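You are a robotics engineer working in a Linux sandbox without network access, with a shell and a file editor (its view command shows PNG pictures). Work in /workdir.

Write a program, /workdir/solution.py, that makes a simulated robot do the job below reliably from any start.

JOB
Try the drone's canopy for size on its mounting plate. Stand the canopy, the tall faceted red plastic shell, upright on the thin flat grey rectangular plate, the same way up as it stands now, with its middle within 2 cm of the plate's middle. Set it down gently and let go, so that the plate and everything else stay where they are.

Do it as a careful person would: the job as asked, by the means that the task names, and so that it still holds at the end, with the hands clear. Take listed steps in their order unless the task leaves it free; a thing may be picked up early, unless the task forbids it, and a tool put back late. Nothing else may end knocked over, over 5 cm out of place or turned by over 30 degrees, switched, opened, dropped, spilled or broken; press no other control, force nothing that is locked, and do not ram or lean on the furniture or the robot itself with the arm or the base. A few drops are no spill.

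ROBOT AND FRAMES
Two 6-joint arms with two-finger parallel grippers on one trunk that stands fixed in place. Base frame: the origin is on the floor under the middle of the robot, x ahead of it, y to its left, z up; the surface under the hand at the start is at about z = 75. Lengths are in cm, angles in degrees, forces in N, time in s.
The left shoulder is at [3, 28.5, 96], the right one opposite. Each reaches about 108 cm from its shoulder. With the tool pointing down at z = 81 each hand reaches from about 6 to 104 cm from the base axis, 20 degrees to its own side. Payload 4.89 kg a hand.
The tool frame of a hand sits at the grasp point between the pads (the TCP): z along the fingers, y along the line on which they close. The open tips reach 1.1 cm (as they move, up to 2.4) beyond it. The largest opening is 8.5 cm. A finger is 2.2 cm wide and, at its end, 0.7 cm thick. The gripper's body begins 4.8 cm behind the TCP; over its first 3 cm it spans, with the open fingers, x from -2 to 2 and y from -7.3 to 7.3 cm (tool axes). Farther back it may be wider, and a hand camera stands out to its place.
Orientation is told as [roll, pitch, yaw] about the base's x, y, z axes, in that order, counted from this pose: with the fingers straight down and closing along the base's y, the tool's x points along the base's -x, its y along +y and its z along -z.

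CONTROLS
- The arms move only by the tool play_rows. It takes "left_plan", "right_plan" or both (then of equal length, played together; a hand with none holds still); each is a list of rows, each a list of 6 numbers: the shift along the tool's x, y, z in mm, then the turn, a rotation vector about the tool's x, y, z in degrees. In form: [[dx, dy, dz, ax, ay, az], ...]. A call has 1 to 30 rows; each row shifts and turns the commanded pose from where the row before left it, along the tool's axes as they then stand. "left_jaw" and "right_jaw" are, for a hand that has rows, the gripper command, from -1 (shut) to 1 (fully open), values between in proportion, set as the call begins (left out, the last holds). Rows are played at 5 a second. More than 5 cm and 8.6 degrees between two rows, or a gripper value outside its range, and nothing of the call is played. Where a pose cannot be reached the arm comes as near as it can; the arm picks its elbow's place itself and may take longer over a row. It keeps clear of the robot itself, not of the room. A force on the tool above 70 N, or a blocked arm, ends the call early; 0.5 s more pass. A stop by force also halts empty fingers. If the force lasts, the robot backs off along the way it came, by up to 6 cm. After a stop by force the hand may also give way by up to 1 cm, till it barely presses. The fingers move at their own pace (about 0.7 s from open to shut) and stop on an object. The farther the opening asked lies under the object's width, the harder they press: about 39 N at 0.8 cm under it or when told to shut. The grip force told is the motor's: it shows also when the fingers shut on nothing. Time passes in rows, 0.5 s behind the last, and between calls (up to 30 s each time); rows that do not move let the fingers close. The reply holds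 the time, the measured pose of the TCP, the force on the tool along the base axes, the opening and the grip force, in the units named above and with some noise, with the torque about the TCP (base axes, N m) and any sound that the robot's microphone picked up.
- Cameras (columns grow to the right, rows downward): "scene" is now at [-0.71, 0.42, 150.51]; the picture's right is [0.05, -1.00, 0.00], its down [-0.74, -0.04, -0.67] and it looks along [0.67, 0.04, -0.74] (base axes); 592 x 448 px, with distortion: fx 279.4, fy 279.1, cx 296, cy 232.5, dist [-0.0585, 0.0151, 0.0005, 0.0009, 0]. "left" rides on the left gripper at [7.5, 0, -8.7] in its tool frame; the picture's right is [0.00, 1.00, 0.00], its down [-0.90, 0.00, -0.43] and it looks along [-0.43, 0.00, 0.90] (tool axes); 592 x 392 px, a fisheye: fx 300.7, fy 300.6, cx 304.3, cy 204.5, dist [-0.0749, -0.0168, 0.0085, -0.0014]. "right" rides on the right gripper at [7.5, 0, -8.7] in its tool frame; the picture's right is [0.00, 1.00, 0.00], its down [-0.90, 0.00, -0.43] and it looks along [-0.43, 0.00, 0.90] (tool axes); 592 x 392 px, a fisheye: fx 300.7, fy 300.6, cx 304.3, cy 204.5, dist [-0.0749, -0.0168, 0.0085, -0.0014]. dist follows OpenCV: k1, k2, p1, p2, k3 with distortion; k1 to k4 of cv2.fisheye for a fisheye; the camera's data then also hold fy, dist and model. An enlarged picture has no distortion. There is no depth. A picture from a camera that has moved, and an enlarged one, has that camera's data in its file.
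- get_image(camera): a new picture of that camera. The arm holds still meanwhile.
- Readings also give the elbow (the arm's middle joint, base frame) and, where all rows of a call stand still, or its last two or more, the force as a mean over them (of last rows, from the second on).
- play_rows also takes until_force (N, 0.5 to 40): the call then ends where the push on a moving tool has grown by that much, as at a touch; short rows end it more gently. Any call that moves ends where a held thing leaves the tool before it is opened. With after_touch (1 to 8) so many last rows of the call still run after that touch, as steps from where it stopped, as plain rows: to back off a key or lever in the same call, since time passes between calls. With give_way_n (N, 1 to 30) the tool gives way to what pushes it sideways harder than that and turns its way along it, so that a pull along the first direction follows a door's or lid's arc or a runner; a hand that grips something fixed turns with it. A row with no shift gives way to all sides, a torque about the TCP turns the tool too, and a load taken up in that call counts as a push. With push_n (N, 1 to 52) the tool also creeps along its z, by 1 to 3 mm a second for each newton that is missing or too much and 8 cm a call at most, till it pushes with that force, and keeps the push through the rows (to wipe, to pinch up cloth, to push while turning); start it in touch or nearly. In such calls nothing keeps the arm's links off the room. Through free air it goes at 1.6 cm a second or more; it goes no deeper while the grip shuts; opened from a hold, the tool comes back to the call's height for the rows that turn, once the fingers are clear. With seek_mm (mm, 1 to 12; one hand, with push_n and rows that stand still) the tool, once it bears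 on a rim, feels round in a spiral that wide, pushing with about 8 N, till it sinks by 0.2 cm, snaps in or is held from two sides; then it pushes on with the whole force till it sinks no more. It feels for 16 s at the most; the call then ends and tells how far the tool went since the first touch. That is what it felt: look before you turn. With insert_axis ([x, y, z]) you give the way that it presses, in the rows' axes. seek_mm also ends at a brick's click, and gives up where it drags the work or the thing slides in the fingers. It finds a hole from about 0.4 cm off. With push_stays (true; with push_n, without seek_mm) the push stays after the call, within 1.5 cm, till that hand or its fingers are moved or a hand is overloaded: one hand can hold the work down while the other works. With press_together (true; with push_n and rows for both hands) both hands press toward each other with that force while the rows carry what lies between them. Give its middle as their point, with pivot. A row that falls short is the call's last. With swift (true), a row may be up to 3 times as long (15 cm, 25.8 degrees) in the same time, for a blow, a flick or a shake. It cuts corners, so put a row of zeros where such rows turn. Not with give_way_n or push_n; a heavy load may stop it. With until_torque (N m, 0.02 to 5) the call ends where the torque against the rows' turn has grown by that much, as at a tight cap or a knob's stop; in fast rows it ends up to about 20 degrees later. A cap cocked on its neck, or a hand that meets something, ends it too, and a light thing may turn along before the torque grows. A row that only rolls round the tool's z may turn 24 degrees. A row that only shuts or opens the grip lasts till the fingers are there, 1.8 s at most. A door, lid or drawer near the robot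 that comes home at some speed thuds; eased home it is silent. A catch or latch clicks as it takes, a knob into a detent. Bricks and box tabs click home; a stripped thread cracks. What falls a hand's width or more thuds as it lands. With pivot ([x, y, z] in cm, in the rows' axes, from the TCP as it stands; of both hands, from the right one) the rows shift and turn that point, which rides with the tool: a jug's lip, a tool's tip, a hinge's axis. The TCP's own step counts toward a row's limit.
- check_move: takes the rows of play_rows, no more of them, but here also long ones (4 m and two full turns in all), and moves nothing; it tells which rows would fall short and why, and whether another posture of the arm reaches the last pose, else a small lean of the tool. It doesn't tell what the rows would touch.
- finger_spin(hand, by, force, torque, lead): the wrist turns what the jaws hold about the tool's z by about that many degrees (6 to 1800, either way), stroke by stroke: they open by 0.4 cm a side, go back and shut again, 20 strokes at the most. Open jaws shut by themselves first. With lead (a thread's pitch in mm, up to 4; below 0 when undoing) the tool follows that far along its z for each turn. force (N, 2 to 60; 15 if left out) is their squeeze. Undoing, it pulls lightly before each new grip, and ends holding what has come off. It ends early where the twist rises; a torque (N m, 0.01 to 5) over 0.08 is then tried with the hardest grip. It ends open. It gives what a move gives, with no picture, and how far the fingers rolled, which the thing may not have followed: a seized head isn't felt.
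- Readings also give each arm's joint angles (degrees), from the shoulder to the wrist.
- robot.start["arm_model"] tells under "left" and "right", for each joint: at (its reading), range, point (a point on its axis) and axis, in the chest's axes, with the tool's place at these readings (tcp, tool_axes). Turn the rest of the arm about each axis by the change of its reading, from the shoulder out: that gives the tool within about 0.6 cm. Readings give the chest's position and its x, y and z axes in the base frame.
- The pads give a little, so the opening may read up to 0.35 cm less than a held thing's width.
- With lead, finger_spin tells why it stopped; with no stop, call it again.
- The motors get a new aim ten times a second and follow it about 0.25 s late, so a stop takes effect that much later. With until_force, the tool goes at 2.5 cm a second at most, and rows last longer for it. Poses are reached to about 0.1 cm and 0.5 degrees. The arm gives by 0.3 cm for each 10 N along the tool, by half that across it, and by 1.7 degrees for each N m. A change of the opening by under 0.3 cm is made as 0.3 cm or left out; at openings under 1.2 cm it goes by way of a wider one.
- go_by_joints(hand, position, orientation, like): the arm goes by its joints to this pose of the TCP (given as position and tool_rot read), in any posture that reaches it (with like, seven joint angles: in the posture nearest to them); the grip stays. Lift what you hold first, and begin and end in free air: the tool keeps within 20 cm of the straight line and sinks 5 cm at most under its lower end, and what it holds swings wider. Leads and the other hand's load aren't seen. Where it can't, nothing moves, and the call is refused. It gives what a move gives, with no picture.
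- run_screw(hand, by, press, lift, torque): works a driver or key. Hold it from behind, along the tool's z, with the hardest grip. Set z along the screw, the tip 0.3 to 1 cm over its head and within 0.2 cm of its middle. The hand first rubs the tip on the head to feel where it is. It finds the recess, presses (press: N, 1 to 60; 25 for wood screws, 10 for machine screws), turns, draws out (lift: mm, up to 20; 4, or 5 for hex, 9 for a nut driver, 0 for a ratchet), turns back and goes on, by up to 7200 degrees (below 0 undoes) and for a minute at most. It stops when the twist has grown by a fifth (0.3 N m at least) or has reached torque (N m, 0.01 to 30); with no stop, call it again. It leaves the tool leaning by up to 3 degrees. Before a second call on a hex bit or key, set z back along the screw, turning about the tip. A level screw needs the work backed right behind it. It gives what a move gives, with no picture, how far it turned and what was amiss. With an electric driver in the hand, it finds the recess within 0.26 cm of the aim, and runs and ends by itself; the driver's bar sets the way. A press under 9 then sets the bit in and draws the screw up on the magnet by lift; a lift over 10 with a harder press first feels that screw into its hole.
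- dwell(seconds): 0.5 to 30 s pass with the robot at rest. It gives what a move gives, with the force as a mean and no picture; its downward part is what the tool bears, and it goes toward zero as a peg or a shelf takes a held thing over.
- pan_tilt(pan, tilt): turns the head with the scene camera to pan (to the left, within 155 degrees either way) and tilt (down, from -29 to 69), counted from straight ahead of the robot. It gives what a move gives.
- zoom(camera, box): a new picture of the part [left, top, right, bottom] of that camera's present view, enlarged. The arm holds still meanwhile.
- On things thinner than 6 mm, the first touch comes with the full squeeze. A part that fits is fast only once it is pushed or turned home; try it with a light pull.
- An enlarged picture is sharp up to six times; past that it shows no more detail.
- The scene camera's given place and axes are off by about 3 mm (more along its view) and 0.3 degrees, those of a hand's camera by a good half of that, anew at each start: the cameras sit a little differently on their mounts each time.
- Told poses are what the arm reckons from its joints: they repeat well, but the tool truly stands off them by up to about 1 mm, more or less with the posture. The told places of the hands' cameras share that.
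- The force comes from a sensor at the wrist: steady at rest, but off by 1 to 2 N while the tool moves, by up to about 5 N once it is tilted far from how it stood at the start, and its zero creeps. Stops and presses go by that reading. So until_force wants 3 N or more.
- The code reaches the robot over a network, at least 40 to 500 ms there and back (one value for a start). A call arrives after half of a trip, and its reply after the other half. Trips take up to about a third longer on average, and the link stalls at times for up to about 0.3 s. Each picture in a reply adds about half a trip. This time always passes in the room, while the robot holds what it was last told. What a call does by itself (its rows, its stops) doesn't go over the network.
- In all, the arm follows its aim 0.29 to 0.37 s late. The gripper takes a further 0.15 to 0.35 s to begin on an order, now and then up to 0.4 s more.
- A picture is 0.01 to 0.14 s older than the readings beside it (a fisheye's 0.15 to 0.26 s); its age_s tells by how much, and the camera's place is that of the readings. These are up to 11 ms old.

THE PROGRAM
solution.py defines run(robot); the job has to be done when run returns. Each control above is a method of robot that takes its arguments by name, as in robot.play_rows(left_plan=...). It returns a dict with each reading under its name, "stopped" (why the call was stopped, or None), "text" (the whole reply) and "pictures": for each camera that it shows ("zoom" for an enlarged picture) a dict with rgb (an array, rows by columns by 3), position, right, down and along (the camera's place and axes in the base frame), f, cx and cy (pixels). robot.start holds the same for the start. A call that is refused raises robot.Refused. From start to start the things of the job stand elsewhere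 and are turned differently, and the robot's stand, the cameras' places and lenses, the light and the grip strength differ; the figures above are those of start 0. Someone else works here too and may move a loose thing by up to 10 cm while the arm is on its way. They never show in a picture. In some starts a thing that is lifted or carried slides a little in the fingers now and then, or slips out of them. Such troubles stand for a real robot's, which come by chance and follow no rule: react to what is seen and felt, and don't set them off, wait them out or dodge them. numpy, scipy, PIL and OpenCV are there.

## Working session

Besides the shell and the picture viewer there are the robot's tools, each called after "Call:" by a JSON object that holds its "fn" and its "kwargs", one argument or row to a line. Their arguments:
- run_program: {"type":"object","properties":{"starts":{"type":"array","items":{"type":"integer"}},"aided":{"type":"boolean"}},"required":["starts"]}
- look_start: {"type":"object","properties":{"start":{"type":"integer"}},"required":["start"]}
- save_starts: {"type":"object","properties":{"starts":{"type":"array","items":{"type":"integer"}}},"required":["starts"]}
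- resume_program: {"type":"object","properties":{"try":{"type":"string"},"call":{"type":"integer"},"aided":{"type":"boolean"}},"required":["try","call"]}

Start 0 reads:
t: 0.0
left_position: [53.25, 17.58, 95.72]
left_tool_rot: [0.0, 0.0, 0.0]
left_force: [0.0, 0.0, 0.0]
left_torque: [0.0, 0.0, 0.0]
left_finger_gap: 8.51
left_gripper_force: 0.0
left_joint angles: [12.7, 9.0, 0.0, 108.4, 117.5, 90.0, 12.7]
left_elbow: [12.3, 39.78, 137.99]
right_position: [64.82, -37.77, 96.17]
right_tool_rot: [0.0, 0.0, 0.0]
right_force: [0.0, 0.0, 0.0]
right_torque: [0.0, 0.0, 0.0]
right_finger_gap: 8.51
right_gripper_force: 0.0
right_joint angles: [-9.0, 16.2, 0.0, 98.6, 114.8, 90.0, -9.0]
right_elbow: [17.8, -43.2, 136.79]
chest position: [-0.01, 0.01, 96.01]
chest axes: [[1.0, 0.0, 0.0], [0.0, 1.0, 0.0], [0.0, 0.0, 1.0]]
head pan, tilt: [3.1, 47.8]
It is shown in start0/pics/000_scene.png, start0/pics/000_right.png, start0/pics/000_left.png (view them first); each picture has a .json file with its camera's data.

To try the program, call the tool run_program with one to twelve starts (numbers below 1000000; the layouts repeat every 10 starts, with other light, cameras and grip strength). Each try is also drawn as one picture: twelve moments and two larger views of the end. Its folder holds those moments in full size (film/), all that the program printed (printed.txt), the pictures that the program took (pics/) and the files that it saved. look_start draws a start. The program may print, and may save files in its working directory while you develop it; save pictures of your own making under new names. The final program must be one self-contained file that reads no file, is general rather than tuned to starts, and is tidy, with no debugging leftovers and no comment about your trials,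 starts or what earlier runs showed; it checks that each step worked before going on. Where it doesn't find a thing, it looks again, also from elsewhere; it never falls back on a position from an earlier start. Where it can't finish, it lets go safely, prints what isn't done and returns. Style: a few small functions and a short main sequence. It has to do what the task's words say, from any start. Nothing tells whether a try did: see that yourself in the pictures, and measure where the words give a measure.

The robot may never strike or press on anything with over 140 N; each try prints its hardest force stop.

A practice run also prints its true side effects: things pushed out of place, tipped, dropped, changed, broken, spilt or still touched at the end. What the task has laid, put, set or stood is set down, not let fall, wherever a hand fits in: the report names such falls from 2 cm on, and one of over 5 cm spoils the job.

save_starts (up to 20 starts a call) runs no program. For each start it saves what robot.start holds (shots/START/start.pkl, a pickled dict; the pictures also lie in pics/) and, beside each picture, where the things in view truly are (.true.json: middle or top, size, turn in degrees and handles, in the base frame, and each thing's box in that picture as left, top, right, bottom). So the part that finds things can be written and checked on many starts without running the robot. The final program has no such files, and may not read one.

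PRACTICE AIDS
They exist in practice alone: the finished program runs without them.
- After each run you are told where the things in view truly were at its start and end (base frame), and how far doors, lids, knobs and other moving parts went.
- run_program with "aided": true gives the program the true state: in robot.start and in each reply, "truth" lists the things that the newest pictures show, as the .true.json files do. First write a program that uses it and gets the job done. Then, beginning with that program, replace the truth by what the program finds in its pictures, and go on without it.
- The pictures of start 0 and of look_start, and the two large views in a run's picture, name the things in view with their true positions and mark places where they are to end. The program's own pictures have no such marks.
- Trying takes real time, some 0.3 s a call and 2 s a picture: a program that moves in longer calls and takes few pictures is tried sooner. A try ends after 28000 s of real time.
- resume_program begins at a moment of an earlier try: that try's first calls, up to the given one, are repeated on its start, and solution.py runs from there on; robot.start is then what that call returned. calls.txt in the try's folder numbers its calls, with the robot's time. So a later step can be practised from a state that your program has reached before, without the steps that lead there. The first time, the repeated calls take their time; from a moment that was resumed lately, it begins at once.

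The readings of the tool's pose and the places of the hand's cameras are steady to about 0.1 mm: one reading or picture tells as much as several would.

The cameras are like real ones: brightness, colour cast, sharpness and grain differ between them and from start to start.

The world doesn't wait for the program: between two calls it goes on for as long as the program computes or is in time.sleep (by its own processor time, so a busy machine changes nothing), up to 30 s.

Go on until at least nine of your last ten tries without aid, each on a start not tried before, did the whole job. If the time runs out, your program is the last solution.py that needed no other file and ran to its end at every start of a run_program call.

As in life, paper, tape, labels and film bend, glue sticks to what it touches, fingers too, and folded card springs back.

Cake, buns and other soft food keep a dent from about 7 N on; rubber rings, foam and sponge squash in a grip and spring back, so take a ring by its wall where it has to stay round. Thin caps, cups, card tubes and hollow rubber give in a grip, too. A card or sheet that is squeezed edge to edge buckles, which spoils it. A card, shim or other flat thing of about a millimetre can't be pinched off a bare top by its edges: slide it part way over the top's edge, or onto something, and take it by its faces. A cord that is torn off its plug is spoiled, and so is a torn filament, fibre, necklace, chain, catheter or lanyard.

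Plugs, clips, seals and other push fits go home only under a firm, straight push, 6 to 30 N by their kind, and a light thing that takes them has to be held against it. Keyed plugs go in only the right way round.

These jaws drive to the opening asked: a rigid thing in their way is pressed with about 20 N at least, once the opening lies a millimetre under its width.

```bash
cd /workdir; ls -laR . | head -50; cat start0/pics/*.json
```

```text
.:
total 16
drwxr-xr-x  4 agent agent 4096 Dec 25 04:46 .
drwxr-xr-x 22 root  root  4096 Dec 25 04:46 ..
drwxr-xr-x  2 agent agent 4096 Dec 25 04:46 pics
drwxr-xr-x  3 agent agent 4096 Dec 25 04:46 start0

./pics:
total 8
drwxr-xr-x 2 agent agent 4096 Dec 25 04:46 .
drwxr-xr-x 4 agent agent 4096 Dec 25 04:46 ..

./start0:
total 12
drwxr-xr-x 3 agent agent 4096 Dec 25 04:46 .
drwxr-xr-x 4 agent agent 4096 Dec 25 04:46 ..
drwxr-xr-x 2 agent agent 4096 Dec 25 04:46 pics

./start0/pics:
total 1048
drwxr-xr-x 2 agent agent   4096 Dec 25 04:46 .
drwxr-xr-x 3 agent agent   4096 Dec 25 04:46 ..
-rw-r--r-- 1 agent agent    268 Jan  1  1970 000_left.json
-rw-r--r-- 1 agent agent 345269 Jan  1  1970 000_left.png
-rw-r--r-- 1 agent agent    272 Jan  1  1970 000_right.json
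-rw-r--r-- 1 agent agent 331702 Jan  1  1970 000_right.png
-rw-r--r-- 1 agent agent    273 Jan  1  1970 000_scene.json
-rw-r--r-- 1 agent agent 369532 Jan  1  1970 000_scene.png
{"position": [45.71, 17.62, 104.51], "right": [0.0, 1.0, 0.0002], "down": [0.9021, -0.0001, 0.4316], "along": [0.4316, 0.0001, -0.9021], "f": 300.7, "cx": 304.3, "cy": 204.5, "fy": 300.6, "dist": [-0.0749, -0.0168, 0.0085, -0.0014], "model": "fisheye", "age_s": 0.222}{"position": [57.41, -37.8, 105.02], "right": [-0.0001, 1.0, 0.0007], "down": [0.9022, -0.0002, 0.4312], "along": [0.4312, 0.0006, -0.9022], "f": 300.7, "cx": 304.3, "cy": 204.5, "fy": 300.6, "dist": [-0.0749, -0.0168, 0.0085, -0.0014], "model": "fisheye", "age_s": 0.207}{"position": [-0.71, 0.42, 150.51], "right": [0.0535, -0.9986, 0.0], "down": [-0.7397, -0.0396, -0.6718], "along": [0.6708, 0.0359, -0.7408], "f": 279.4, "cx": 296.0, "cy": 232.5, "fy": 279.1, "dist": [-0.0585, 0.0151, 0.0005, 0.0009, 0], "model": "radial", "age_s": 0.031}
```

View /workdir/start0/pics/000_scene.png

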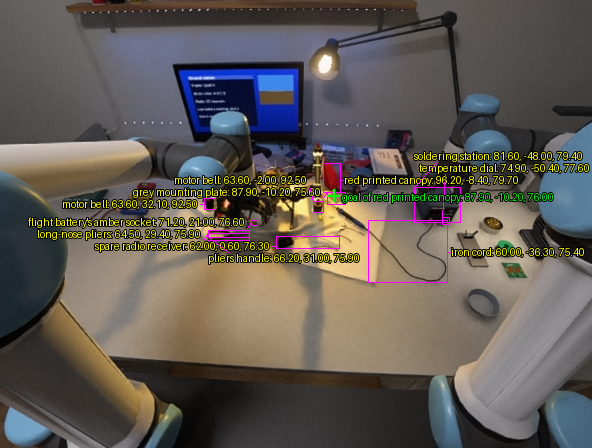

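View /workdir/start0/pics/000_right.png

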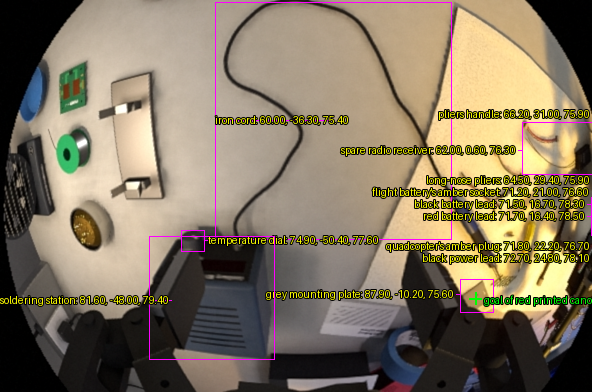

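View /workdir/start0/pics/000_left.png

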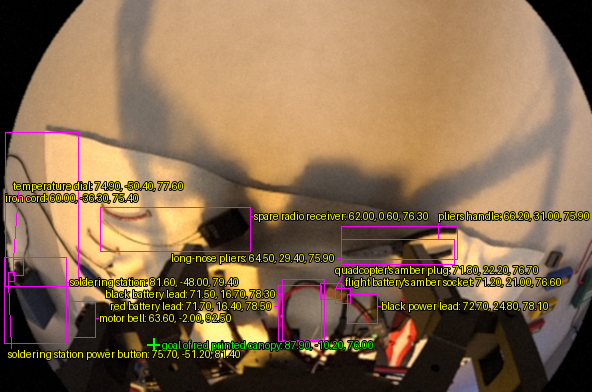

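Call:
{"fn": "save_starts", "kwargs": {
  "starts": [0,1,2,3,4,5,6,7,8,9,10,11,12,13,14,15,16,17,18,19]
}}

```text
shots/0: start.pkl, pics/000_scene.true.json, pics/000_right.true.json, pics/000_left.true.json
shots/1: start.pkl, pics/000_scene.true.json, pics/000_right.true.json, pics/000_left.true.json
shots/2: start.pkl, pics/000_scene.true.json, pics/000_right.true.json, pics/000_left.true.json
shots/3: start.pkl, pics/000_scene.true.json, pics/000_right.true.json, pics/000_left.true.json
shots/4: start.pkl, pics/000_scene.true.json, pics/000_right.true.json, pics/000_left.true.json
shots/5: start.pkl, pics/000_scene.true.json, pics/000_right.true.json, pics/000_left.true.json
shots/6: start.pkl, pics/000_scene.true.json, pics/000_right.true.json, pics/000_left.true.json
shots/7: start.pkl, pics/000_scene.true.json, pics/000_right.true.json, pics/000_left.true.json
shots/8: start.pkl, pics/000_scene.true.json, pics/000_right.true.json, pics/000_left.true.json
shots/9: start.pkl, pics/000_scene.true.json, pics/000_right.true.json, pics/000_left.true.json
shots/10: start.pkl, pics/000_scene.true.json, pics/000_right.true.json, pics/000_left.true.json
shots/11: start.pkl, pics/000_scene.true.json, pics/000_right.true.json, pics/000_left.true.json
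shots/12: start.pkl, pics/000_scene.true.json, pics/000_right.true.json, pics/000_left.true.json
shots/13: start.pkl, pics/000_scene.true.json, pics/000_right.true.json, pics/000_left.true.json
shots/14: start.pkl, pics/000_scene.true.json, pics/000_right.true.json, pics/000_left.true.json
shots/15: start.pkl, pics/000_scene.true.json, pics/000_right.true.json, pics/000_left.true.json
shots/16: start.pkl, pics/000_scene.true.json, pics/000_right.true.json, pics/000_left.true.json
shots/17: start.pkl, pics/000_scene.true.json, pics/000_right.true.json, pics/000_left.true.json
shots/18: start.pkl, pics/000_scene.true.json, pics/000_right.true.json, pics/000_left.true.json
shots/19: start.pkl, pics/000_scene.true.json, pics/000_right.true.json, pics/000_left.true.json
```

Call:
{"fn": "look_start", "kwargs": {
  "start": 1
}}

```text
t: 0.0
left_position: [63.93, 26.22, 103.3]
left_tool_rot: [0.0, 0.0, -0.1]
left_force: [0.0, 0.0, 0.0]
left_torque: [0.0, 0.0, 0.0]
left_finger_gap: 8.51
left_gripper_force: 0.1
left_joint angles: [2.3, 14.3, 0.0, 90.0, 104.3, 90.0, 2.3]
left_elbow: [16.5, 40.91, 137.2]
right_position: [56.9, -24.5, 106.48]
right_tool_rot: [0.0, 0.0, 0.0]
right_force: [0.0, 0.0, 0.0]
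right_torque: [0.0, 0.0, 0.0]
right_finger_gap: 8.51
right_gripper_force: 0.0
right_joint angles: [4.6, 5.0, 0.0, 96.3, 101.3, 90.0, 4.5]
right_elbow: [9.6, -40.99, 138.3]
chest position: [0.01, 0.0, 96.01]
chest axes: [[1.0, -0.0002, 0.0], [0.0002, 1.0, 0.0], [0.0, 0.0, 1.0]]
head pan, tilt: [-4.0, 34.8]
pictures: runs/002_start1/pics/000_scene.png, runs/002_start1/pics/000_right.png, runs/002_start1/pics/000_left.png
```

```bash
cd /workdir; ls shots/0 shots/0/pics; cat shots/0/pics/000_scene.true.json; python3 -c "
import pickle
s=pickle.load(open('shots/0/start.pkl','rb'))
for k,v in s.items():
    if k=='pictures':
        for c,p in v.items(): print(c,{a:(b.shape if a=='rgb' else b) for a,b in p.items()})
    else: print(k,repr(v))
"; nproc; free -g; python3 -V; pip list 2>/dev/null
```

```text
shots/0:
pics
start.pkl

shots/0/pics:
000_left.json
000_left.png
000_left.true.json
000_right.json
000_right.png
000_right.true.json
000_scene.json
000_scene.png
000_scene.true.json
{"time_s": 0.0, "things": [{"name": "red printed canopy", "centre": [96.2, -8.4, 79.7], "size": [8.1, 7.6, 9.4], "yaw": -90.0, "tilt": 0, "foot_top_z": [75.0, 84.4], "box": [323, 163, 340, 192]}, {"name": "grey mounting plate", "centre": [87.9, -10.2, 75.6], "size": [6.0, 4.4, 0.2], "yaw": -142.0, "tilt": 1, "foot_top_z": [75.5, 75.8], "box": [327, 192, 345, 204]}, {"name": "motor bell", "centre": [63.6, 32.1, 92.5], "moves": "turns", "axis": [0.0, 0.0, 1.0], "pivot": [63.6, 32.1, 90.8], "now": 0.0, "shut_open": [0.0, 360.0], "box": [204, 198, 215, 209]}, {"name": "iron cord", "centre": [60.0, -36.3, 75.4], "corners": [[74.7, -45.0, 77.2], [69.5, -21.1, 76.3], [51.0, -33.2, 75.2], [52.6, -44.3, 75.2]], "top_z": 77.2, "box": [368, 220, 447, 282]}, {"name": "motor bell", "centre": [63.6, -2.0, 92.5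], "moves": "turns", "axis": [0.0, 0.0, 1.0], "pivot": [63.6, -2.0, 90.8], "now": 0.0, "shut_open": [0.0, 360.0], "box": [313, 201, 323, 212]}, {"name": "soldering station power button", "centre": [75.7, -51.2, 81.4], "handles": [[75.5, -51.2, 81.4]], "moves": "slides", "axis": [1.0, 0.0, 0.0], "now": -0.0, "shut_open": [0.0, 0.2]}, {"name": "spare radio receiver", "centre": [62.0, 0.6, 76.3], "size": [19.3, 10.7, 1.9], "yaw": -63.0, "tilt": 1, "foot_top_z": [75.2, 77.5], "box": [276, 236, 339, 248]}, {"name": "temperature dial", "centre": [74.9, -50.4, 77.6], "handles": [[74.8, -50.4, 77.6]], "moves": "turns", "axis": [1.0, 0.0, 0.0], "pivot": [75.7, -50.4, 77.6], "now": -60.0, "shut_open": [-60.0, 60.0], "box": [442, 217, 449, 224]}, {"name": "red battery lead", "centre": [71.7, 16.4, 78.5], "corners": [[75.0, 15.6, 81.6], [71.0, 19.9, 76.6], [69.8, 17.3, 77.2], [72.4, 14.7, 79.4]], "top_z": 81.6}, {"name": "black battery lead", "centre": [71.5, 16.7, 78.3], "corners": [[75.0, 16.2, 81.6], [70.4, 20.2, 76.6], [69.5, 17.3, 76.5], [72.9, 15.3, 79.6]], "top_z": 81.6}, {"name": "soldering station", "centre": [81.6, -48.0, 79.4], "size": [11.5, 13.2, 8.8], "yaw": -90.0, "tilt": 0, "foot_top_z": [75.0, 83.8], "box": [414, 187, 460, 222]}, {"name": "long-nose pliers", "centre": [64.5, 29.4, 75.9], "size": [14.8, 3.3, 1.1], "yaw": -85.0, "tilt": 0, "foot_top_z": [75.3, 76.5], "box": [207, 233, 249, 240]}, {"name": "flight battery's amber socket", "centre": [71.2, 21.0, 76.6], "size": [1.6, 0.8, 1.6], "yaw": -28.0, "tilt": 87, "foot_top_z": [76.2, 77.1], "box": [251, 220, 257, 225]}, {"name": "quadcopter's amber plug", "centre": [71.8, 22.2, 76.7], "size": [1.6, 0.8, 1.0], "yaw": -28.0, "tilt": 87, "foot_top_z": [76.2, 77.1]}, {"name": "pliers handle", "centre": [66.2, 31.0, 75.9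], "moves": "turns", "axis": [-0.01, 0.0, -1.0], "pivot": [65.4, 27.3, 75.5], "now": -0.0, "shut_open": [0.0, 35.0], "box": [208, 230, 249, 237]}, {"name": "black power lead", "centre": [72.7, 24.8, 78.1], "corners": [[73.7, 26.3, 79.8], [73.7, 26.3, 79.8], [71.9, 23.0, 76.7], [71.9, 23.0, 76.7]], "top_z": 79.8}]}stopped None
text 't: 0.0\nleft_position: [53.25, 17.58, 95.72]\nleft_tool_rot: [0.0, 0.0, 0.0]\nleft_force: [0.0, 0.0, 0.0]\nleft_torque: [0.0, 0.0, 0.0]\nleft_finger_gap: 8.51\nleft_gripper_force: 0.0\nleft_joint angles: [12.7, 9.0, 0.0, 108.4, 117.5, 90.0, 12.7]\nleft_elbow: [12.3, 39.78, 137.99]\nright_position: [64.82, -37.77, 96.17]\nright_tool_rot: [0.0, 0.0, 0.0]\nright_force: [0.0, 0.0, 0.0]\nright_torque: [0.0, 0.0, 0.0]\nright_finger_gap: 8.51\nright_gripper_force: 0.0\nright_joint angles: [-9.0, 16.2, 0.0, 98.6, 114.8, 90.0, -9.0]\nright_elbow: [17.8, -43.2, 136.79]\nchest position: [-0.01, 0.01, 96.01]\nchest axes: [[1.0, 0.0, 0.0], [0.0, 1.0, 0.0], [0.0, 0.0, 1.0]]\nhead pan, tilt: [3.1, 47.8]'
t 0.0
left_position [53.25, 17.58, 95.72]
left_tool_rot [0.0, 0.0, 0.0]
left_force [0.0, 0.0, 0.0]
left_torque [0.0, 0.0, 0.0]
left_finger_gap 8.51
left_gripper_force 0.0
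left_joint angles [12.7, 9.0, 0.0, 108.4, 117.5, 90.0, 12.7]
left_elbow [12.3, 39.78, 137.99]
right_position [64.82, -37.77, 96.17]
right_tool_rot [0.0, 0.0, 0.0]
right_force [0.0, 0.0, 0.0]
right_torque [0.0, 0.0, 0.0]
right_finger_gap 8.51
right_gripper_force 0.0
right_joint angles [-9.0, 16.2, 0.0, 98.6, 114.8, 90.0, -9.0]
right_elbow [17.8, -43.2, 136.79]
chest position [-0.01, 0.01, 96.01]
chest axes [[1.0, 0.0, 0.0], [0.0, 1.0, 0.0], [0.0, 0.0, 1.0]]
head pan, tilt [3.1, 47.8]
scene {'position': array([ -0.71,   0.42, 150.51]), 'right': array([ 0.0535, -0.9986,  0.    ]), 'down': array([-0.7397, -0.0396, -0.6718]), 'along': array([ 0.6708,  0.0359, -0.7408]), 'f': 279.4, 'cx': 296.0, 'cy': 232.5, 'fy': 279.1, 'dist': array([-0.0585,  0.0151,  0.0005,  0.0009,  0.    ]), 'model': 'radial', 'age_s': 0.031, 'rgb': (448, 592, 3)}
right {'position': array([ 57.41, -37.8 , 105.02]), 'right': array([-1.e-04,  1.e+00,  7.e-04]), 'down': array([ 9.022e-01, -2.000e-04,  4.312e-01]), 'along': array([ 4.312e-01,  6.000e-04, -9.022e-01]), 'f': 300.7, 'cx': 304.3, 'cy': 204.5, 'fy': 300.6, 'dist': array([-0.0749, -0.0168,  0.0085, -0.0014]), 'model': 'fisheye', 'age_s': 0.207, 'rgb': (392, 592, 3)}
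left {'position': array([ 45.71,  17.62, 104.51]), 'right': array([0.e+00, 1.e+00, 2.e-04]), 'down': array([ 9.021e-01, -1.000e-04,  4.316e-01]), 'along': array([ 4.316e-01,  1.000e-04, -9.021e-01]), 'f': 300.7, 'cx': 304.3, 'cy': 204.5, 'fy': 300.6, 'dist': array([-0.0749, -0.0168,  0.0085, -0.0014]), 'model': 'fisheye', 'age_s': 0.222, 'rgb': (392, 592, 3)}
arm_model {'left': {'at': [12.75, 9.01, 0.0, 108.42, 117.47, 89.98, 12.75], 'range': [[-170.0, 170.0], [-95.0, 112.0], [0.0, 0.0], [2.0, 164.0], [-66.0, 273.0], [-170.0, 170.0], [-175.0, 175.0]], 'point': [[6.0, 42.0, 0.0], [2.96, 28.54, 0.0], [2.96, 28.54, 0.0], [12.34, 39.85, 41.98], [46.28, 32.17, 23.92], [43.47, 19.79, 23.92], [53.23, 17.57, 13.92]], 'axis': [[0.0, 0.0, -1.0], [0.2206, 0.9754, 0.0], [0.0, 0.0, 0.0], [0.2206, 0.9754, 0.0], [-0.2206, -0.9754, 0.0], [0.9754, -0.2206, 0.0007], [-0.0006, 0.0005, 1.0]], 'slides': [False, False, False, False, False, False, False], 'tcp': [53.24, 17.57, -0.28], 'tool_axes': [[-1.0, 0.0, -0.0006], [0.0, 1.0, -0.0005], [0.0006, -0.0005, -1.0]]}, 'right': {'at': [-9.02, 16.2, 0.0, 98.6, 114.82, 90.01, -9.02], 'range': [[-170.0, 170.0], [-95.0, 112.0], [0.0, 0.0], [2.0, 164.0], [-66.0, 273.0], [-170.0, 170.0], [-175.0, 175.0]], 'point': [[6.0, -42.0, 0.0], [8.16, -28.37, 0.0], [8.16, -28.37, 0.0], [17.82, -43.17, 40.81], [52.97, -48.75, 24.37], [54.96, -36.2, 24.37], [64.84, -37.77, 14.37]], 'axis': [[0.0, 0.0, 1.0], [0.1567, 0.9876, 0.0], [0.0, 0.0, 0.0], [0.1567, 0.9876, 0.0], [-0.1567, -0.9876, 0.0], [-0.9876, 0.1567, -0.0003], [0.0003, -0.0002, -1.0]], 'slides': [False, False, False, False, False, False, False], 'tcp': [64.84, -37.77, 0.17], 'tool_axes': [[-1.0, 0.0, -0.0003], [0.0, 1.0, -0.0002], [0.0003, -0.0002, -1.0]]}}
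2
               total        used        free      shared  buff/cache   available
Mem:               3           0           3           0           0           3
Swap:              0           0           0
Python 3.13.15
```

View /workdir/runs/002_start1/pics/000_scene.png

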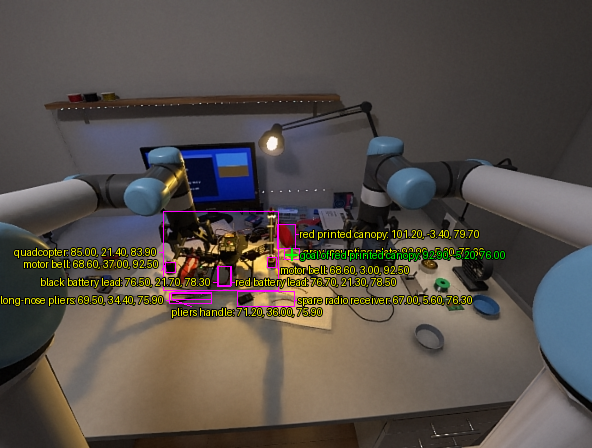

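```bash
cd /workdir; python3 -c "
import json,pickle
for i in range(20):
    d={}
    for c in ['scene','left','right']:
        for t in json.load(open(f'shots/{i}/pics/000_{c}.true.json'))['things']:
            d.setdefault(t['name'],t)
    s=pickle.load(open(f'shots/{i}/start.pkl','rb'))
    print(i,s['left_position'],s['right_position'],s['head pan, tilt'],s['chest position'], s['pictures']['scene']['position'],s['pictures']['scene']['f'])
    for n in ['red printed canopy','grey mounting plate','quadcopter','soldering station']:
        t=d.get(n)
        print('    ',n,t and (t['centre'],t['size'],t['yaw'],t['tilt'],t['foot_top_z'],t.get('box')))
    if i<10: print('    ',[n for n in d])
"
python3 -c "
from PIL import Image
ims=[Image.open(f'/workdir/shots/{i}/pics/000_scene.png') for i in range(10)]
W=Image.new('RGB',(592*3,448*2))
for k in range(6): W.paste(ims[k],(592*(k%3),448*(k//3)))
W.save('/workdir/pics/m0.png')
"
```

```text
0 [53.25, 17.58, 95.72] [64.82, -37.77, 96.17] [3.1, 47.8] [-0.01, 0.01, 96.01] [ -0.71   0.42 150.51] 279.4
     red printed canopy ([96.2, -8.4, 79.7], [8.1, 7.6, 9.4], -90.0, 0, [75.0, 84.4], [323, 163, 340, 192])
     grey mounting plate ([87.9, -10.2, 75.6], [6.0, 4.4, 0.2], -142.0, 1, [75.5, 75.8], [327, 192, 345, 204])
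     quadcopter None
     soldering station ([81.6, -48.0, 79.4], [11.5, 13.2, 8.8], -90.0, 0, [75.0, 83.8], [414, 187, 460, 222])
     ['red printed canopy', 'grey mounting plate', 'motor bell', 'iron cord', 'soldering station power button', 'spare radio receiver', 'temperature dial', 'red battery lead', 'black battery lead', 'soldering station', 'long-nose pliers', "flight battery's amber socket", "quadcopter's amber plug", 'pliers handle', 'black power lead']
1 [63.93, 26.22, 103.3] [56.9, -24.5, 106.48] [-4.0, 34.8] [0.01, 0.0, 96.01] [  0.19  -0.62 152.41] 265.3
     red printed canopy ([101.2, -3.4, 79.7], [8.1, 7.6, 9.4], -90.0, 0, [75.0, 84.4], [277, 224, 295, 248])
     grey mounting plate ([92.9, -5.2, 75.6], [6.0, 4.4, 0.2], -142.0, 1, [75.5, 75.8], [284, 248, 299, 259])
     quadcopter ([85.0, 21.4, 83.9], [42.9, 36.5, 17.3], -90.0, 0, [75.2, 92.6], [163, 211, 278, 290])
     soldering station None
     ['red printed canopy', 'grey mounting plate', 'red propeller nut', 'motor bell', 'quadcopter', 'red battery lead', 'black battery lead', 'black power lead', 'red power lead', "flight battery's amber socket", 'long-nose pliers', "quadcopter's amber plug", 'pliers handle', 'spare radio receiver']
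2 [63.96, 23.06, 106.64] [53.07, -26.47, 101.44] [8.0, 30.0] [0.01, 0.0, 96.02] [  0.36   1.26 153.17] 262.2
     red printed canopy ([96.2, -3.4, 79.7], [8.1, 7.6, 9.4], -90.0, 0, [75.0, 84.4], [327, 256, 345, 284])
     grey mounting plate ([87.9, -5.2, 75.6], [6.0, 4.4, 0.2], -142.0, 1, [75.5, 75.8], [331, 284, 347, 296])
     quadcopter ([80.0, 21.4, 83.9], [42.9, 36.5, 17.3], -90.0, 0, [75.2, 92.6], [212, 243, 330, 320])
     soldering station None
     ['red printed canopy', 'grey mounting plate', 'red propeller nut', 'motor bell', 'quadcopter', 'iron cord', 'red battery lead', 'black battery lead', 'flight battery', 'black power lead', 'red power lead', "flight battery's amber socket", "quadcopter's amber plug", 'spare radio receiver']
3 [66.12, 19.65, 96.42] [54.25, -28.86, 100.76] [1.1, 52.8] [-0.0, 0.0, 95.99] [ -1.18   0.15 149.83] 266.4
     red printed canopy ([96.2, -8.4, 79.7], [8.1, 7.6, 9.4], -90.0, 0, [75.0, 84.4], [313, 136, 330, 164])
     grey mounting plate ([87.9, -10.2, 75.6], [6.0, 4.4, 0.2], -142.0, 1, [75.5, 75.8], [317, 164, 334, 177])
     quadcopter ([80.0, 16.4, 83.9], [42.9, 36.5, 17.3], -90.0, 0, [75.2, 92.6], [196, 121, 315, 203])
     soldering station None
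     ['red printed canopy', 'grey mounting plate', 'red propeller nut', 'motor bell', 'quadcopter', 'red battery lead', 'black battery lead', 'black power lead', 'red power lead', "flight battery's amber socket", "quadcopter's amber plug", 'flight battery', 'long-nose pliers', 'pliers handle']
4 [57.99, 24.4, 102.96] [61.68, -34.26, 98.72] [8.4, 36.8] [0.0, -0.01, 96.01] [1.0000e-02 1.2700e+00 1.5211e+02] 335.7
     red printed canopy ([101.2, -3.4, 79.7], [8.1, 7.6, 9.4], -90.0, 0, [75.0, 84.4], [341, 211, 361, 244])
     grey mounting plate ([92.9, -5.2, 75.6], [6.0, 4.4, 0.2], -142.0, 1, [75.5, 75.8], [344, 245, 365, 258])
     quadcopter ([85.0, 21.4, 83.9], [42.9, 36.5, 17.3], -90.0, 0, [75.2, 92.6], [201, 194, 344, 284])
     soldering station None
     ['red printed canopy', 'grey mounting plate', 'red propeller nut', 'motor bell', 'iron cord', 'soldering station power button', 'iron stand', 'temperature dial', 'grey parts dish', 'red battery lead', 'black battery lead', 'spare radio receiver', 'long-nose pliers', 'quadcopter']
5 [51.68, 21.67, 98.22] [71.79, -27.92, 97.74] [14.0, 30.2] [0.01, -0.0, 96.0] [  0.17   2.19 153.12] 297.3
     red printed canopy ([96.2, -3.4, 79.7], [8.1, 7.6, 9.4], -90.0, 0, [75.0, 84.4], [360, 263, 379, 293])
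     grey mounting plate ([87.9, -5.2, 75.6], [6.0, 4.4, 0.2], -142.0, 1, [75.5, 75.8], [362, 293, 382, 308])
     quadcopter None
     soldering station ([81.6, -43.0, 79.4], [11.5, 13.2, 8.8], -90.0, 0, [75.0, 83.8], [463, 298, 518, 350])
     ['red printed canopy', 'grey mounting plate', 'motor bell', 'soldering station power button', 'iron cord', 'soldering station', 'spare radio receiver', 'temperature dial', 'tied jumper wire bundle', 'red battery lead', 'soldering iron', 'black battery lead', 'long-nose pliers', "flight battery's amber socket", 'battery leaflet']
6 [62.34, 21.15, 105.22] [67.9, -35.29, 103.03] [12.0, 54.3] [-0.0, 0.0, 96.0] [ -1.48   1.52 149.65] 254.4
     red printed canopy ([96.2, -8.4, 79.7], [8.1, 7.6, 9.4], -90.0, 0, [75.0, 84.4], [356, 140, 372, 168])
     grey mounting plate ([87.9, -10.2, 75.6], [6.0, 4.4, 0.2], -142.0, 1, [75.5, 75.8], [357, 169, 373, 180])
     quadcopter ([80.0, 16.4, 83.9], [42.9, 36.5, 17.3], -90.0, 0, [75.2, 92.6], [242, 126, 361, 199])
     soldering station ([81.6, -48.0, 79.4], [11.5, 13.2, 8.8], -90.0, 0, [75.0, 83.8], [441, 172, 486, 211])
     ['red printed canopy', 'grey mounting plate', 'red propeller nut', 'motor bell', 'quadcopter', 'soldering station power button', 'red battery lead', 'iron cord', 'black battery lead', 'black power lead', 'red power lead', "flight battery's amber socket", "quadcopter's amber plug", 'soldering station']
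7 [57.41, 20.69, 96.52] [54.14, -25.41, 106.11] [5.2, 25.5] [0.0, -0.0, 96.01] [  0.56   0.84 153.88] 244.1
     red printed canopy ([101.2, -3.4, 79.7], [8.1, 7.6, 9.4], -90.0, 0, [75.0, 84.4], [314, 270, 329, 294])
     grey mounting plate ([92.9, -5.2, 75.6], [6.0, 4.4, 0.2], -142.0, 1, [75.5, 75.8], [317, 294, 332, 305])
     quadcopter ([85.0, 21.4, 83.9], [42.9, 36.5, 17.3], -90.0, 0, [75.2, 92.6], [209, 261, 315, 328])
     soldering station None
     ['red printed canopy', 'grey mounting plate', 'motor bell', 'red propeller nut', 'spare radio receiver', 'red battery lead', 'black battery lead', "flight battery's amber socket", 'long-nose pliers', "quadcopter's amber plug", 'black power lead', 'red power lead', 'pliers handle', 'quadcopter', 'five-wire signal lead']
8 [50.55, 24.23, 103.39] [62.24, -29.25, 96.8] [-12.4, 50.2] [0.0, 0.0, 96.0] [ -1.1   -1.65 150.19] 296.1
     red printed canopy ([96.2, -3.4, 79.7], [8.1, 7.6, 9.4], -90.0, 0, [75.0, 84.4], [237, 147, 258, 178])
     grey mounting plate ([87.9, -5.2, 75.6], [6.0, 4.4, 0.2], -142.0, 1, [75.5, 75.8], [246, 177, 265, 190])
     quadcopter None
     soldering station ([81.6, -43.0, 79.4], [11.5, 13.2, 8.8], -90.0, 0, [75.0, 83.8], [335, 151, 377, 192])
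     ['red printed canopy', 'grey mounting plate', 'iron cord', 'red propeller nut', 'soldering station power button', 'motor bell', 'temperature dial', 'tied jumper wire bundle', 'soldering station', 'four-wire signal lead', 'soldering iron', 'iron stand', 'spare radio receiver', 'long-nose pliers', 'red battery lead', 'black battery lead']
9 [64.2, 26.53, 98.48] [65.87, -35.27, 103.48] [-5.9, 46.6] [0.0, 0.02, 95.98] [ -0.64  -0.82 150.67] 289.0
     red printed canopy ([96.2, -8.4, 79.7], [8.1, 7.6, 9.4], -90.0, 0, [75.0, 84.4], [280, 165, 300, 194])
     grey mounting plate ([87.9, -10.2, 75.6], [6.0, 4.4, 0.2], -142.0, 1, [75.5, 75.8], [287, 194, 305, 207])
     quadcopter ([80.0, 16.4, 83.9], [42.9, 36.5, 17.3], -90.0, 0, [75.2, 92.6], [154, 151, 285, 242])
     soldering station None
     ['red printed canopy', 'grey mounting plate', 'red propeller nut', 'motor bell', 'black power lead', 'red power lead', 'quadcopter', 'long-nose pliers', 'pliers handle', "quadcopter's amber plug", "flight battery's amber socket", 'red battery lead', 'black battery lead', 'blue spudger', 'flight battery', 'iron cord']
10 [65.89, 14.77, 103.4] [66.73, -43.95, 101.12] [-8.9, 29.6] [-0.01, -0.01, 95.99] [  0.35  -1.4  153.23] 295.6
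     red printed canopy ([96.2, -8.4, 79.7], [8.1, 7.6, 9.4], -90.0, 0, [75.0, 84.4], [268, 260, 287, 289])
     grey mounting plate ([87.9, -10.2, 75.6], [6.0, 4.4, 0.2], -142.0, 1, [75.5, 75.8], [275, 289, 293, 302])
     quadcopter ([80.0, 16.4, 83.9], [42.9, 36.5, 17.3], -90.0, 0, [75.2, 92.6], [133, 247, 273, 346])
     soldering station ([81.6, -48.0, 79.4], [11.5, 13.2, 8.8], -90.0, 0, [75.0, 83.8], [363, 268, 406, 307])
11 [53.19, 17.66, 104.26] [60.64, -24.73, 102.41] [17.2, 51.8] [-0.01, 0.0, 95.99] [ -1.4    2.22 149.97] 245.3
     red printed canopy ([101.2, -3.4, 79.7], [8.1, 7.6, 9.4], -90.0, 0, [75.0, 84.4], [364, 152, 378, 177])
     grey mounting plate ([92.9, -5.2, 75.6], [6.0, 4.4, 0.2], -142.0, 1, [75.5, 75.8], [364, 178, 379, 188])
     quadcopter ([85.0, 21.4, 83.9], [42.9, 36.5, 17.3], -90.0, 0, [75.2, 92.6], [257, 128, 369, 202])
     soldering station None
12 [67.13, 18.62, 97.66] [62.47, -31.99, 99.61] [-13.5, 40.5] [0.01, -0.0, 96.01] [ -0.37  -1.98 151.55] 278.9
     red printed canopy ([96.2, -3.4, 79.7], [8.1, 7.6, 9.4], -90.0, 0, [75.0, 84.4], [237, 203, 257, 230])
     grey mounting plate ([87.9, -5.2, 75.6], [6.0, 4.4, 0.2], -142.0, 1, [75.5, 75.8], [245, 230, 263, 241])
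     quadcopter ([80.0, 21.4, 83.9], [42.9, 36.5, 17.3], -90.0, 0, [75.2, 92.6], [107, 190, 240, 286])
     soldering station None
13 [71.49, 20.99, 97.44] [51.34, -29.86, 98.52] [14.3, 45.9] [0.0, -0.01, 95.99] [ -0.79   1.99 150.77] 264.6
     red printed canopy ([96.2, -8.4, 79.7], [8.1, 7.6, 9.4], -90.0, 0, [75.0, 84.4], [367, 182, 384, 210])
     grey mounting plate ([87.9, -10.2, 75.6], [6.0, 4.4, 0.2], -142.0, 1, [75.5, 75.8], [369, 210, 385, 222])
     quadcopter ([80.0, 16.4, 83.9], [42.9, 36.5, 17.3], -90.0, 0, [75.2, 92.6], [252, 163, 372, 240])
     soldering station None
14 [58.39, 23.67, 106.67] [61.52, -34.36, 104.85] [-2.3, 33.3] [0.01, -0.0, 96.02] [  0.29  -0.36 152.65] 323.7
     red printed canopy ([101.2, -3.4, 79.7], [8.1, 7.6, 9.4], -90.0, 0, [75.0, 84.4], [283, 234, 303, 265])
     grey mounting plate ([92.9, -5.2, 75.6], [6.0, 4.4, 0.2], -142.0, 1, [75.5, 75.8], [289, 265, 308, 278])
     quadcopter ([85.0, 21.4, 83.9], [42.9, 36.5, 17.3], -90.0, 0, [75.2, 92.6], [144, 224, 283, 313])
     soldering station None
15 [58.78, 23.51, 100.21] [64.4, -25.23, 99.6] [-1.8, 37.3] [-0.01, -0.0, 96.0] [ 7.0000e-02 -2.7000e-01  1.5203e+02] 280.4
     red printed canopy ([96.2, -3.4, 79.7], [8.1, 7.6, 9.4], -90.0, 0, [75.0, 84.4], [286, 216, 305, 243])
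     grey mounting plate ([87.9, -5.2, 75.6], [6.0, 4.4, 0.2], -142.0, 1, [75.5, 75.8], [292, 244, 309, 256])
     quadcopter ([80.0, 21.4, 83.9], [42.9, 36.5, 17.3], -90.0, 0, [75.2, 92.6], [162, 206, 287, 287])
     soldering station None
16 [60.76, 16.31, 99.35] [50.72, -33.47, 95.88] [11.8, 50.6] [-0.01, -0.01, 96.0] [ -1.12   1.57 150.12] 266.4
     red printed canopy ([96.2, -8.4, 79.7], [8.1, 7.6, 9.4], -90.0, 0, [75.0, 84.4], [355, 155, 372, 183])
     grey mounting plate ([87.9, -10.2, 75.6], [6.0, 4.4, 0.2], -142.0, 1, [75.5, 75.8], [357, 184, 374, 196])
     quadcopter ([80.0, 16.4, 83.9], [42.9, 36.5, 17.3], -90.0, 0, [75.2, 92.6], [237, 134, 360, 216])
     soldering station None
17 [55.7, 27.22, 101.15] [51.86, -21.31, 99.87] [-10.9, 47.3] [-0.01, 0.01, 96.01] [ -0.81  -1.5  150.57] 305.2
     red printed canopy ([101.2, -3.4, 79.7], [8.1, 7.6, 9.4], -90.0, 0, [75.0, 84.4], [242, 151, 264, 181])
     grey mounting plate ([92.9, -5.2, 75.6], [6.0, 4.4, 0.2], -142.0, 1, [75.5, 75.8], [251, 181, 269, 193])
     quadcopter None
     soldering station None
18 [64.52, 28.14, 96.69] [52.68, -19.21, 97.83] [15.0, 32.7] [0.0, -0.0, 96.0] [2.0000e-02 2.3100e+00 1.5273e+02] 274.3
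     red printed canopy ([96.2, -3.4, 79.7], [8.1, 7.6, 9.4], -90.0, 0, [75.0, 84.4], [356, 247, 374, 275])
     grey mounting plate ([87.9, -5.2, 75.6], [6.0, 4.4, 0.2], -142.0, 1, [75.5, 75.8], [359, 276, 377, 288])
     quadcopter ([80.0, 21.4, 83.9], [42.9, 36.5, 17.3], -90.0, 0, [75.2, 92.6], [237, 232, 360, 308])
     soldering station None
19 [57.76, 14.87, 97.86] [49.59, -26.13, 105.13] [1.0, 48.3] [0.01, 0.01, 95.98] [-7.5000e-01  1.5000e-01  1.5044e+02] 303.6
     red printed canopy ([96.2, -8.4, 79.7], [8.1, 7.6, 9.4], -90.0, 0, [75.0, 84.4], [316, 150, 334, 182])
     grey mounting plate ([87.9, -10.2, 75.6], [6.0, 4.4, 0.2], -142.0, 1, [75.5, 75.8], [320, 182, 340, 195])
     quadcopter ([80.0, 16.4, 83.9], [42.9, 36.5, 17.3], -90.0, 0, [75.2, 92.6], [183, 134, 317, 225])
     soldering station None
```

View /workdir/pics/m0.png

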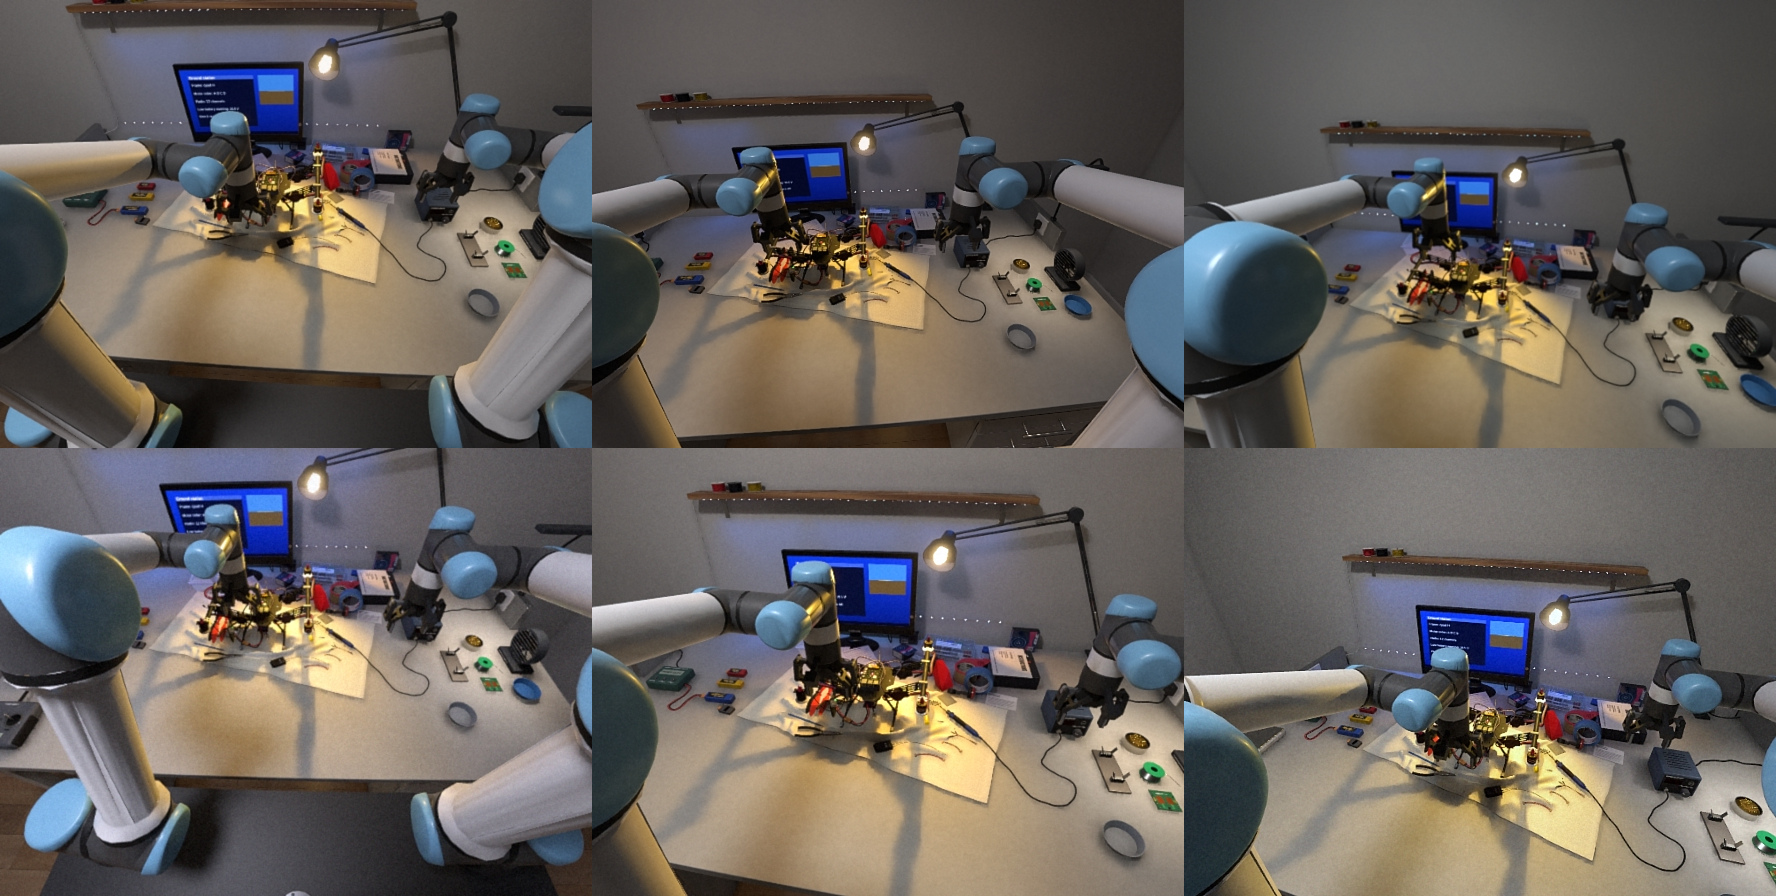

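```bash
cd /workdir; cat > solution.py <<'E'
import numpy as np
def run(robot):
    r=robot.zoom(camera="scene",box=[285,145,384,220])
    print({k:(v if k!='rgb' else v.shape) for k,v in r['pictures']['zoom'].items()})
    print(r['text'])
    r=robot.zoom(camera="scene",box=[235,110,433,260])
    r=robot.zoom(camera="scene",box=[270,0,510,180])
    r=robot.get_image(camera="right")
    print(r['text'])
    print(robot.start.keys())
    print(dir(robot))
    r=robot.check_move(right_plan=[[-300,290,0,0,0,0]])
    print(r)
    r=robot.check_move(right_plan=[[-370,340,130,0,0,0]])
    print(r)
E
```

```text
(no output)
```

Call:
{"fn": "run_program", "kwargs": {
  "starts": [0],
  "aided": true
}}

```text
start 0: the program ran to its end; ended at 1 s after 6 calls; force stops 0; side effects: none; picture: runs/003_start0/film.png
truly, at the start (base frame, cm): red printed canopy middle [96.2, -8.4, 79.7], turned -90.0 degrees; grey mounting plate middle [87.9, -10.2, 75.6], turned -142.0 degrees; motor bell middle [63.6, 32.1, 92.5], turned to 0.0 degrees (shut 0.0, open 360.0); iron cord middle [60.0, -36.3, 75.4]; motor bell middle [63.6, -2.0, 92.5], turned to 0.0 degrees (shut 0.0, open 360.0); soldering station power button middle [75.7, -51.2, 81.4], slid to -0.0 (shut 0.0, open 0.2); spare radio receiver middle [62.0, 0.6, 76.3], turned -63.0 degrees; temperature dial middle [74.9, -50.4, 77.6], turned to -60.0 degrees (shut -60.0, open 60.0); red battery lead middle [71.7, 16.4, 78.5]; black battery lead middle [71.5, 16.7, 78.3]; soldering station middle [81.6, -48.0, 79.4], turned -90.0 degrees; long-nose pliers middle [64.5, 29.4, 75.9], turned -85.0 degrees; flight battery's amber socket middle [71.2, 21.0, 76.6], turned -28.0 degrees; quadcopter's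 amber plug middle [71.8, 22.2, 76.7], turned -28.0 degrees; pliers handle middle [66.2, 31.0, 75.9], turned to -0.0 degrees (shut 0.0, open 35.0); black power lead middle [72.7, 24.8, 78.1]
truly, at the end (base frame, cm): red printed canopy middle [96.2, -8.4, 79.7], turned -90.0 degrees; grey mounting plate middle [87.9, -10.2, 75.6], turned -142.0 degrees; motor bell middle [63.6, 32.1, 92.5], turned to 0.0 degrees (shut 0.0, open 360.0); iron cord middle [60.0, -36.3, 75.4]; motor bell middle [63.6, -2.0, 92.5], turned to 0.0 degrees (shut 0.0, open 360.0); soldering station power button middle [75.7, -51.2, 81.4], slid to -0.0 (shut 0.0, open 0.2); spare radio receiver middle [62.0, 0.6, 76.3], turned -63.0 degrees; temperature dial middle [74.9, -50.4, 77.6], turned to -60.0 degrees (shut -60.0, open 60.0); red battery lead middle [71.7, 16.4, 78.5]; black battery lead middle [71.5, 16.7, 78.3]; soldering station middle [81.6, -48.0, 79.4], turned -90.0 degrees; long-nose pliers middle [64.5, 29.4, 75.9], turned -85.0 degrees; flight battery's amber socket middle [71.2, 21.0, 76.6], turned -28.0 degrees; quadcopter's amber plug middle [71.8, 22.2, 76.7], turned -28.0 degrees; pliers handle middle [66.2, 31.0, 75.9], turned to -0.0 degrees (shut 0.0, open 35.0); black power lead middle [72.7, 24.8, 78.1]
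truly, parts that move: motor bell turns from 0 (shut) to 360 (open) degrees: 0 at the start, 0 to 0 on the way, 0 at the end; motor bell turns from 0 (shut) to 360 (open) degrees: 0 at the start, 0 to 0 on the way, 0 at the end; soldering station power button slides from 0 (shut) to 2 (open) mm: -0 at the start, -0 to -0 on the way, -0 at the end; temperature dial turns from -60 (shut) to 60 (open) degrees: -60 at the start, -60 to -60 on the way, -60 at the end; pliers handle turns from 0 (shut) to 35 (open) degrees: -0 at the start, -0 to -0 on the way, -0 at the end
.0, 'tilt': 0, 'foot_top_z': [75.0, 84.4]}, {'name': 'grey mounting plate', 'centre': [87.9, -10.2, 75.6], 'size': [6.0, 4.4, 0.2], 'yaw': -142.0, 'tilt': 1, 'foot_top_z': [75.5, 75.8]}, {'name': 'motor bell', 'centre': [63.6, 32.1, 92.5], 'moves': 'turns', 'axis': [0.0, 0.0, 1.0], 'pivot': [63.6, 32.1, 90.8], 'now': 0.0, 'shut_open': [0.0, 360.0]}, {'name': 'iron cord', 'centre': [60.0, -36.3, 75.4], 'corners': [[74.7, -45.0, 77.2], [69.5, -21.1, 76.3], [51.0, -33.2, 75.2], [52.6, -44.3, 75.2]], 'top_z': 77.2}, {'name': 'motor bell', 'centre': [63.6, -2.0, 92.5], 'moves': 'turns', 'axis': [0.0, 0.0, 1.0], 'pivot': [63.6, -2.0, 90.8], 'now': 0.0, 'shut_open': [0.0, 360.0]}, {'name': 'soldering station power button', 'centre': [75.7, -51.2, 81.4], 'handles': [[75.5, -51.2, 81.4]], 'moves': 'slides', 'axis': [1.0, 0.0, 0.0], 'now': -0.0, 'shut_open': [0.0, 0.2]}, {'name': 'spare radio receiver', 'centre': [62.0, 0.6, 76.3], 'size': [19.3, 10.7, 1.9], 'yaw': -63.0, 'tilt': 1, 'foot_top_z': [75.2, 77.5]}, {'name': 'temperature dial', 'centre': [74.9, -50.4, 77.6], 'handles': [[74.8, -50.4, 77.6]], 'moves': 'turns', 'axis': [1.0, 0.0, 0.0], 'pivot': [75.7, -50.4, 77.6], 'now': -60.0, 'shut_open': [-60.0, 60.0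]}, {'name': 'red battery lead', 'centre': [71.7, 16.4, 78.5], 'corners': [[75.0, 15.6, 81.6], [71.0, 19.9, 76.6], [69.8, 17.3, 77.2], [72.4, 14.7, 79.4]], 'top_z': 81.6}, {'name': 'black battery lead', 'centre': [71.5, 16.7, 78.3], 'corners': [[75.0, 16.2, 81.6], [70.4, 20.2, 76.6], [69.5, 17.3, 76.5], [72.9, 15.3, 79.6]], 'top_z': 81.6}, {'name': 'soldering station', 'centre': [81.6, -48.0, 79.4], 'size': [11.5, 13.2, 8.8], 'yaw': -90.0, 'tilt': 0, 'foot_top_z': [75.0, 83.8]}, {'name': 'long-nose pliers', 'centre': [64.5, 29.4, 75.9], 'size': [14.8, 3.3, 1.1], 'yaw': -85.0, 'tilt': 0, 'foot_top_z': [75.3, 76.5]}, {'name': "flight battery's amber socket", 'centre': [71.2, 21.0, 76.6], 'size': [1.6, 0.8, 1.6], 'yaw': -28.0, 'tilt': 87, 'foot_top_z': [76.2, 77.1]}, {'name': "quadcopter's amber plug", 'centre': [71.8, 22.2, 76.7], 'size': [1.6, 0.8, 1.0], 'yaw': -28.0, 'tilt': 87, 'foot_top_z': [76.2, 77.1]}, {'name': 'pliers handle', 'centre': [66.2, 31.0, 75.9], 'moves': 'turns', 'axis': [-0.01, 0.0, -1.0], 'pivot': [65.4, 27.3, 75.5], 'now': -0.0, 'shut_open': [0.0, 35.0]}, {'name': 'black power lead', 'centre': [72.7, 24.8, 78.1], 'corners': [[73.7, 26.3, 79.8], [73.7, 26.3, 79.8], [71.9, 23.0, 76.7], [71.9, 23.0, 76.7]], 'top_z': 79.8}], 'pictures': {}}
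```

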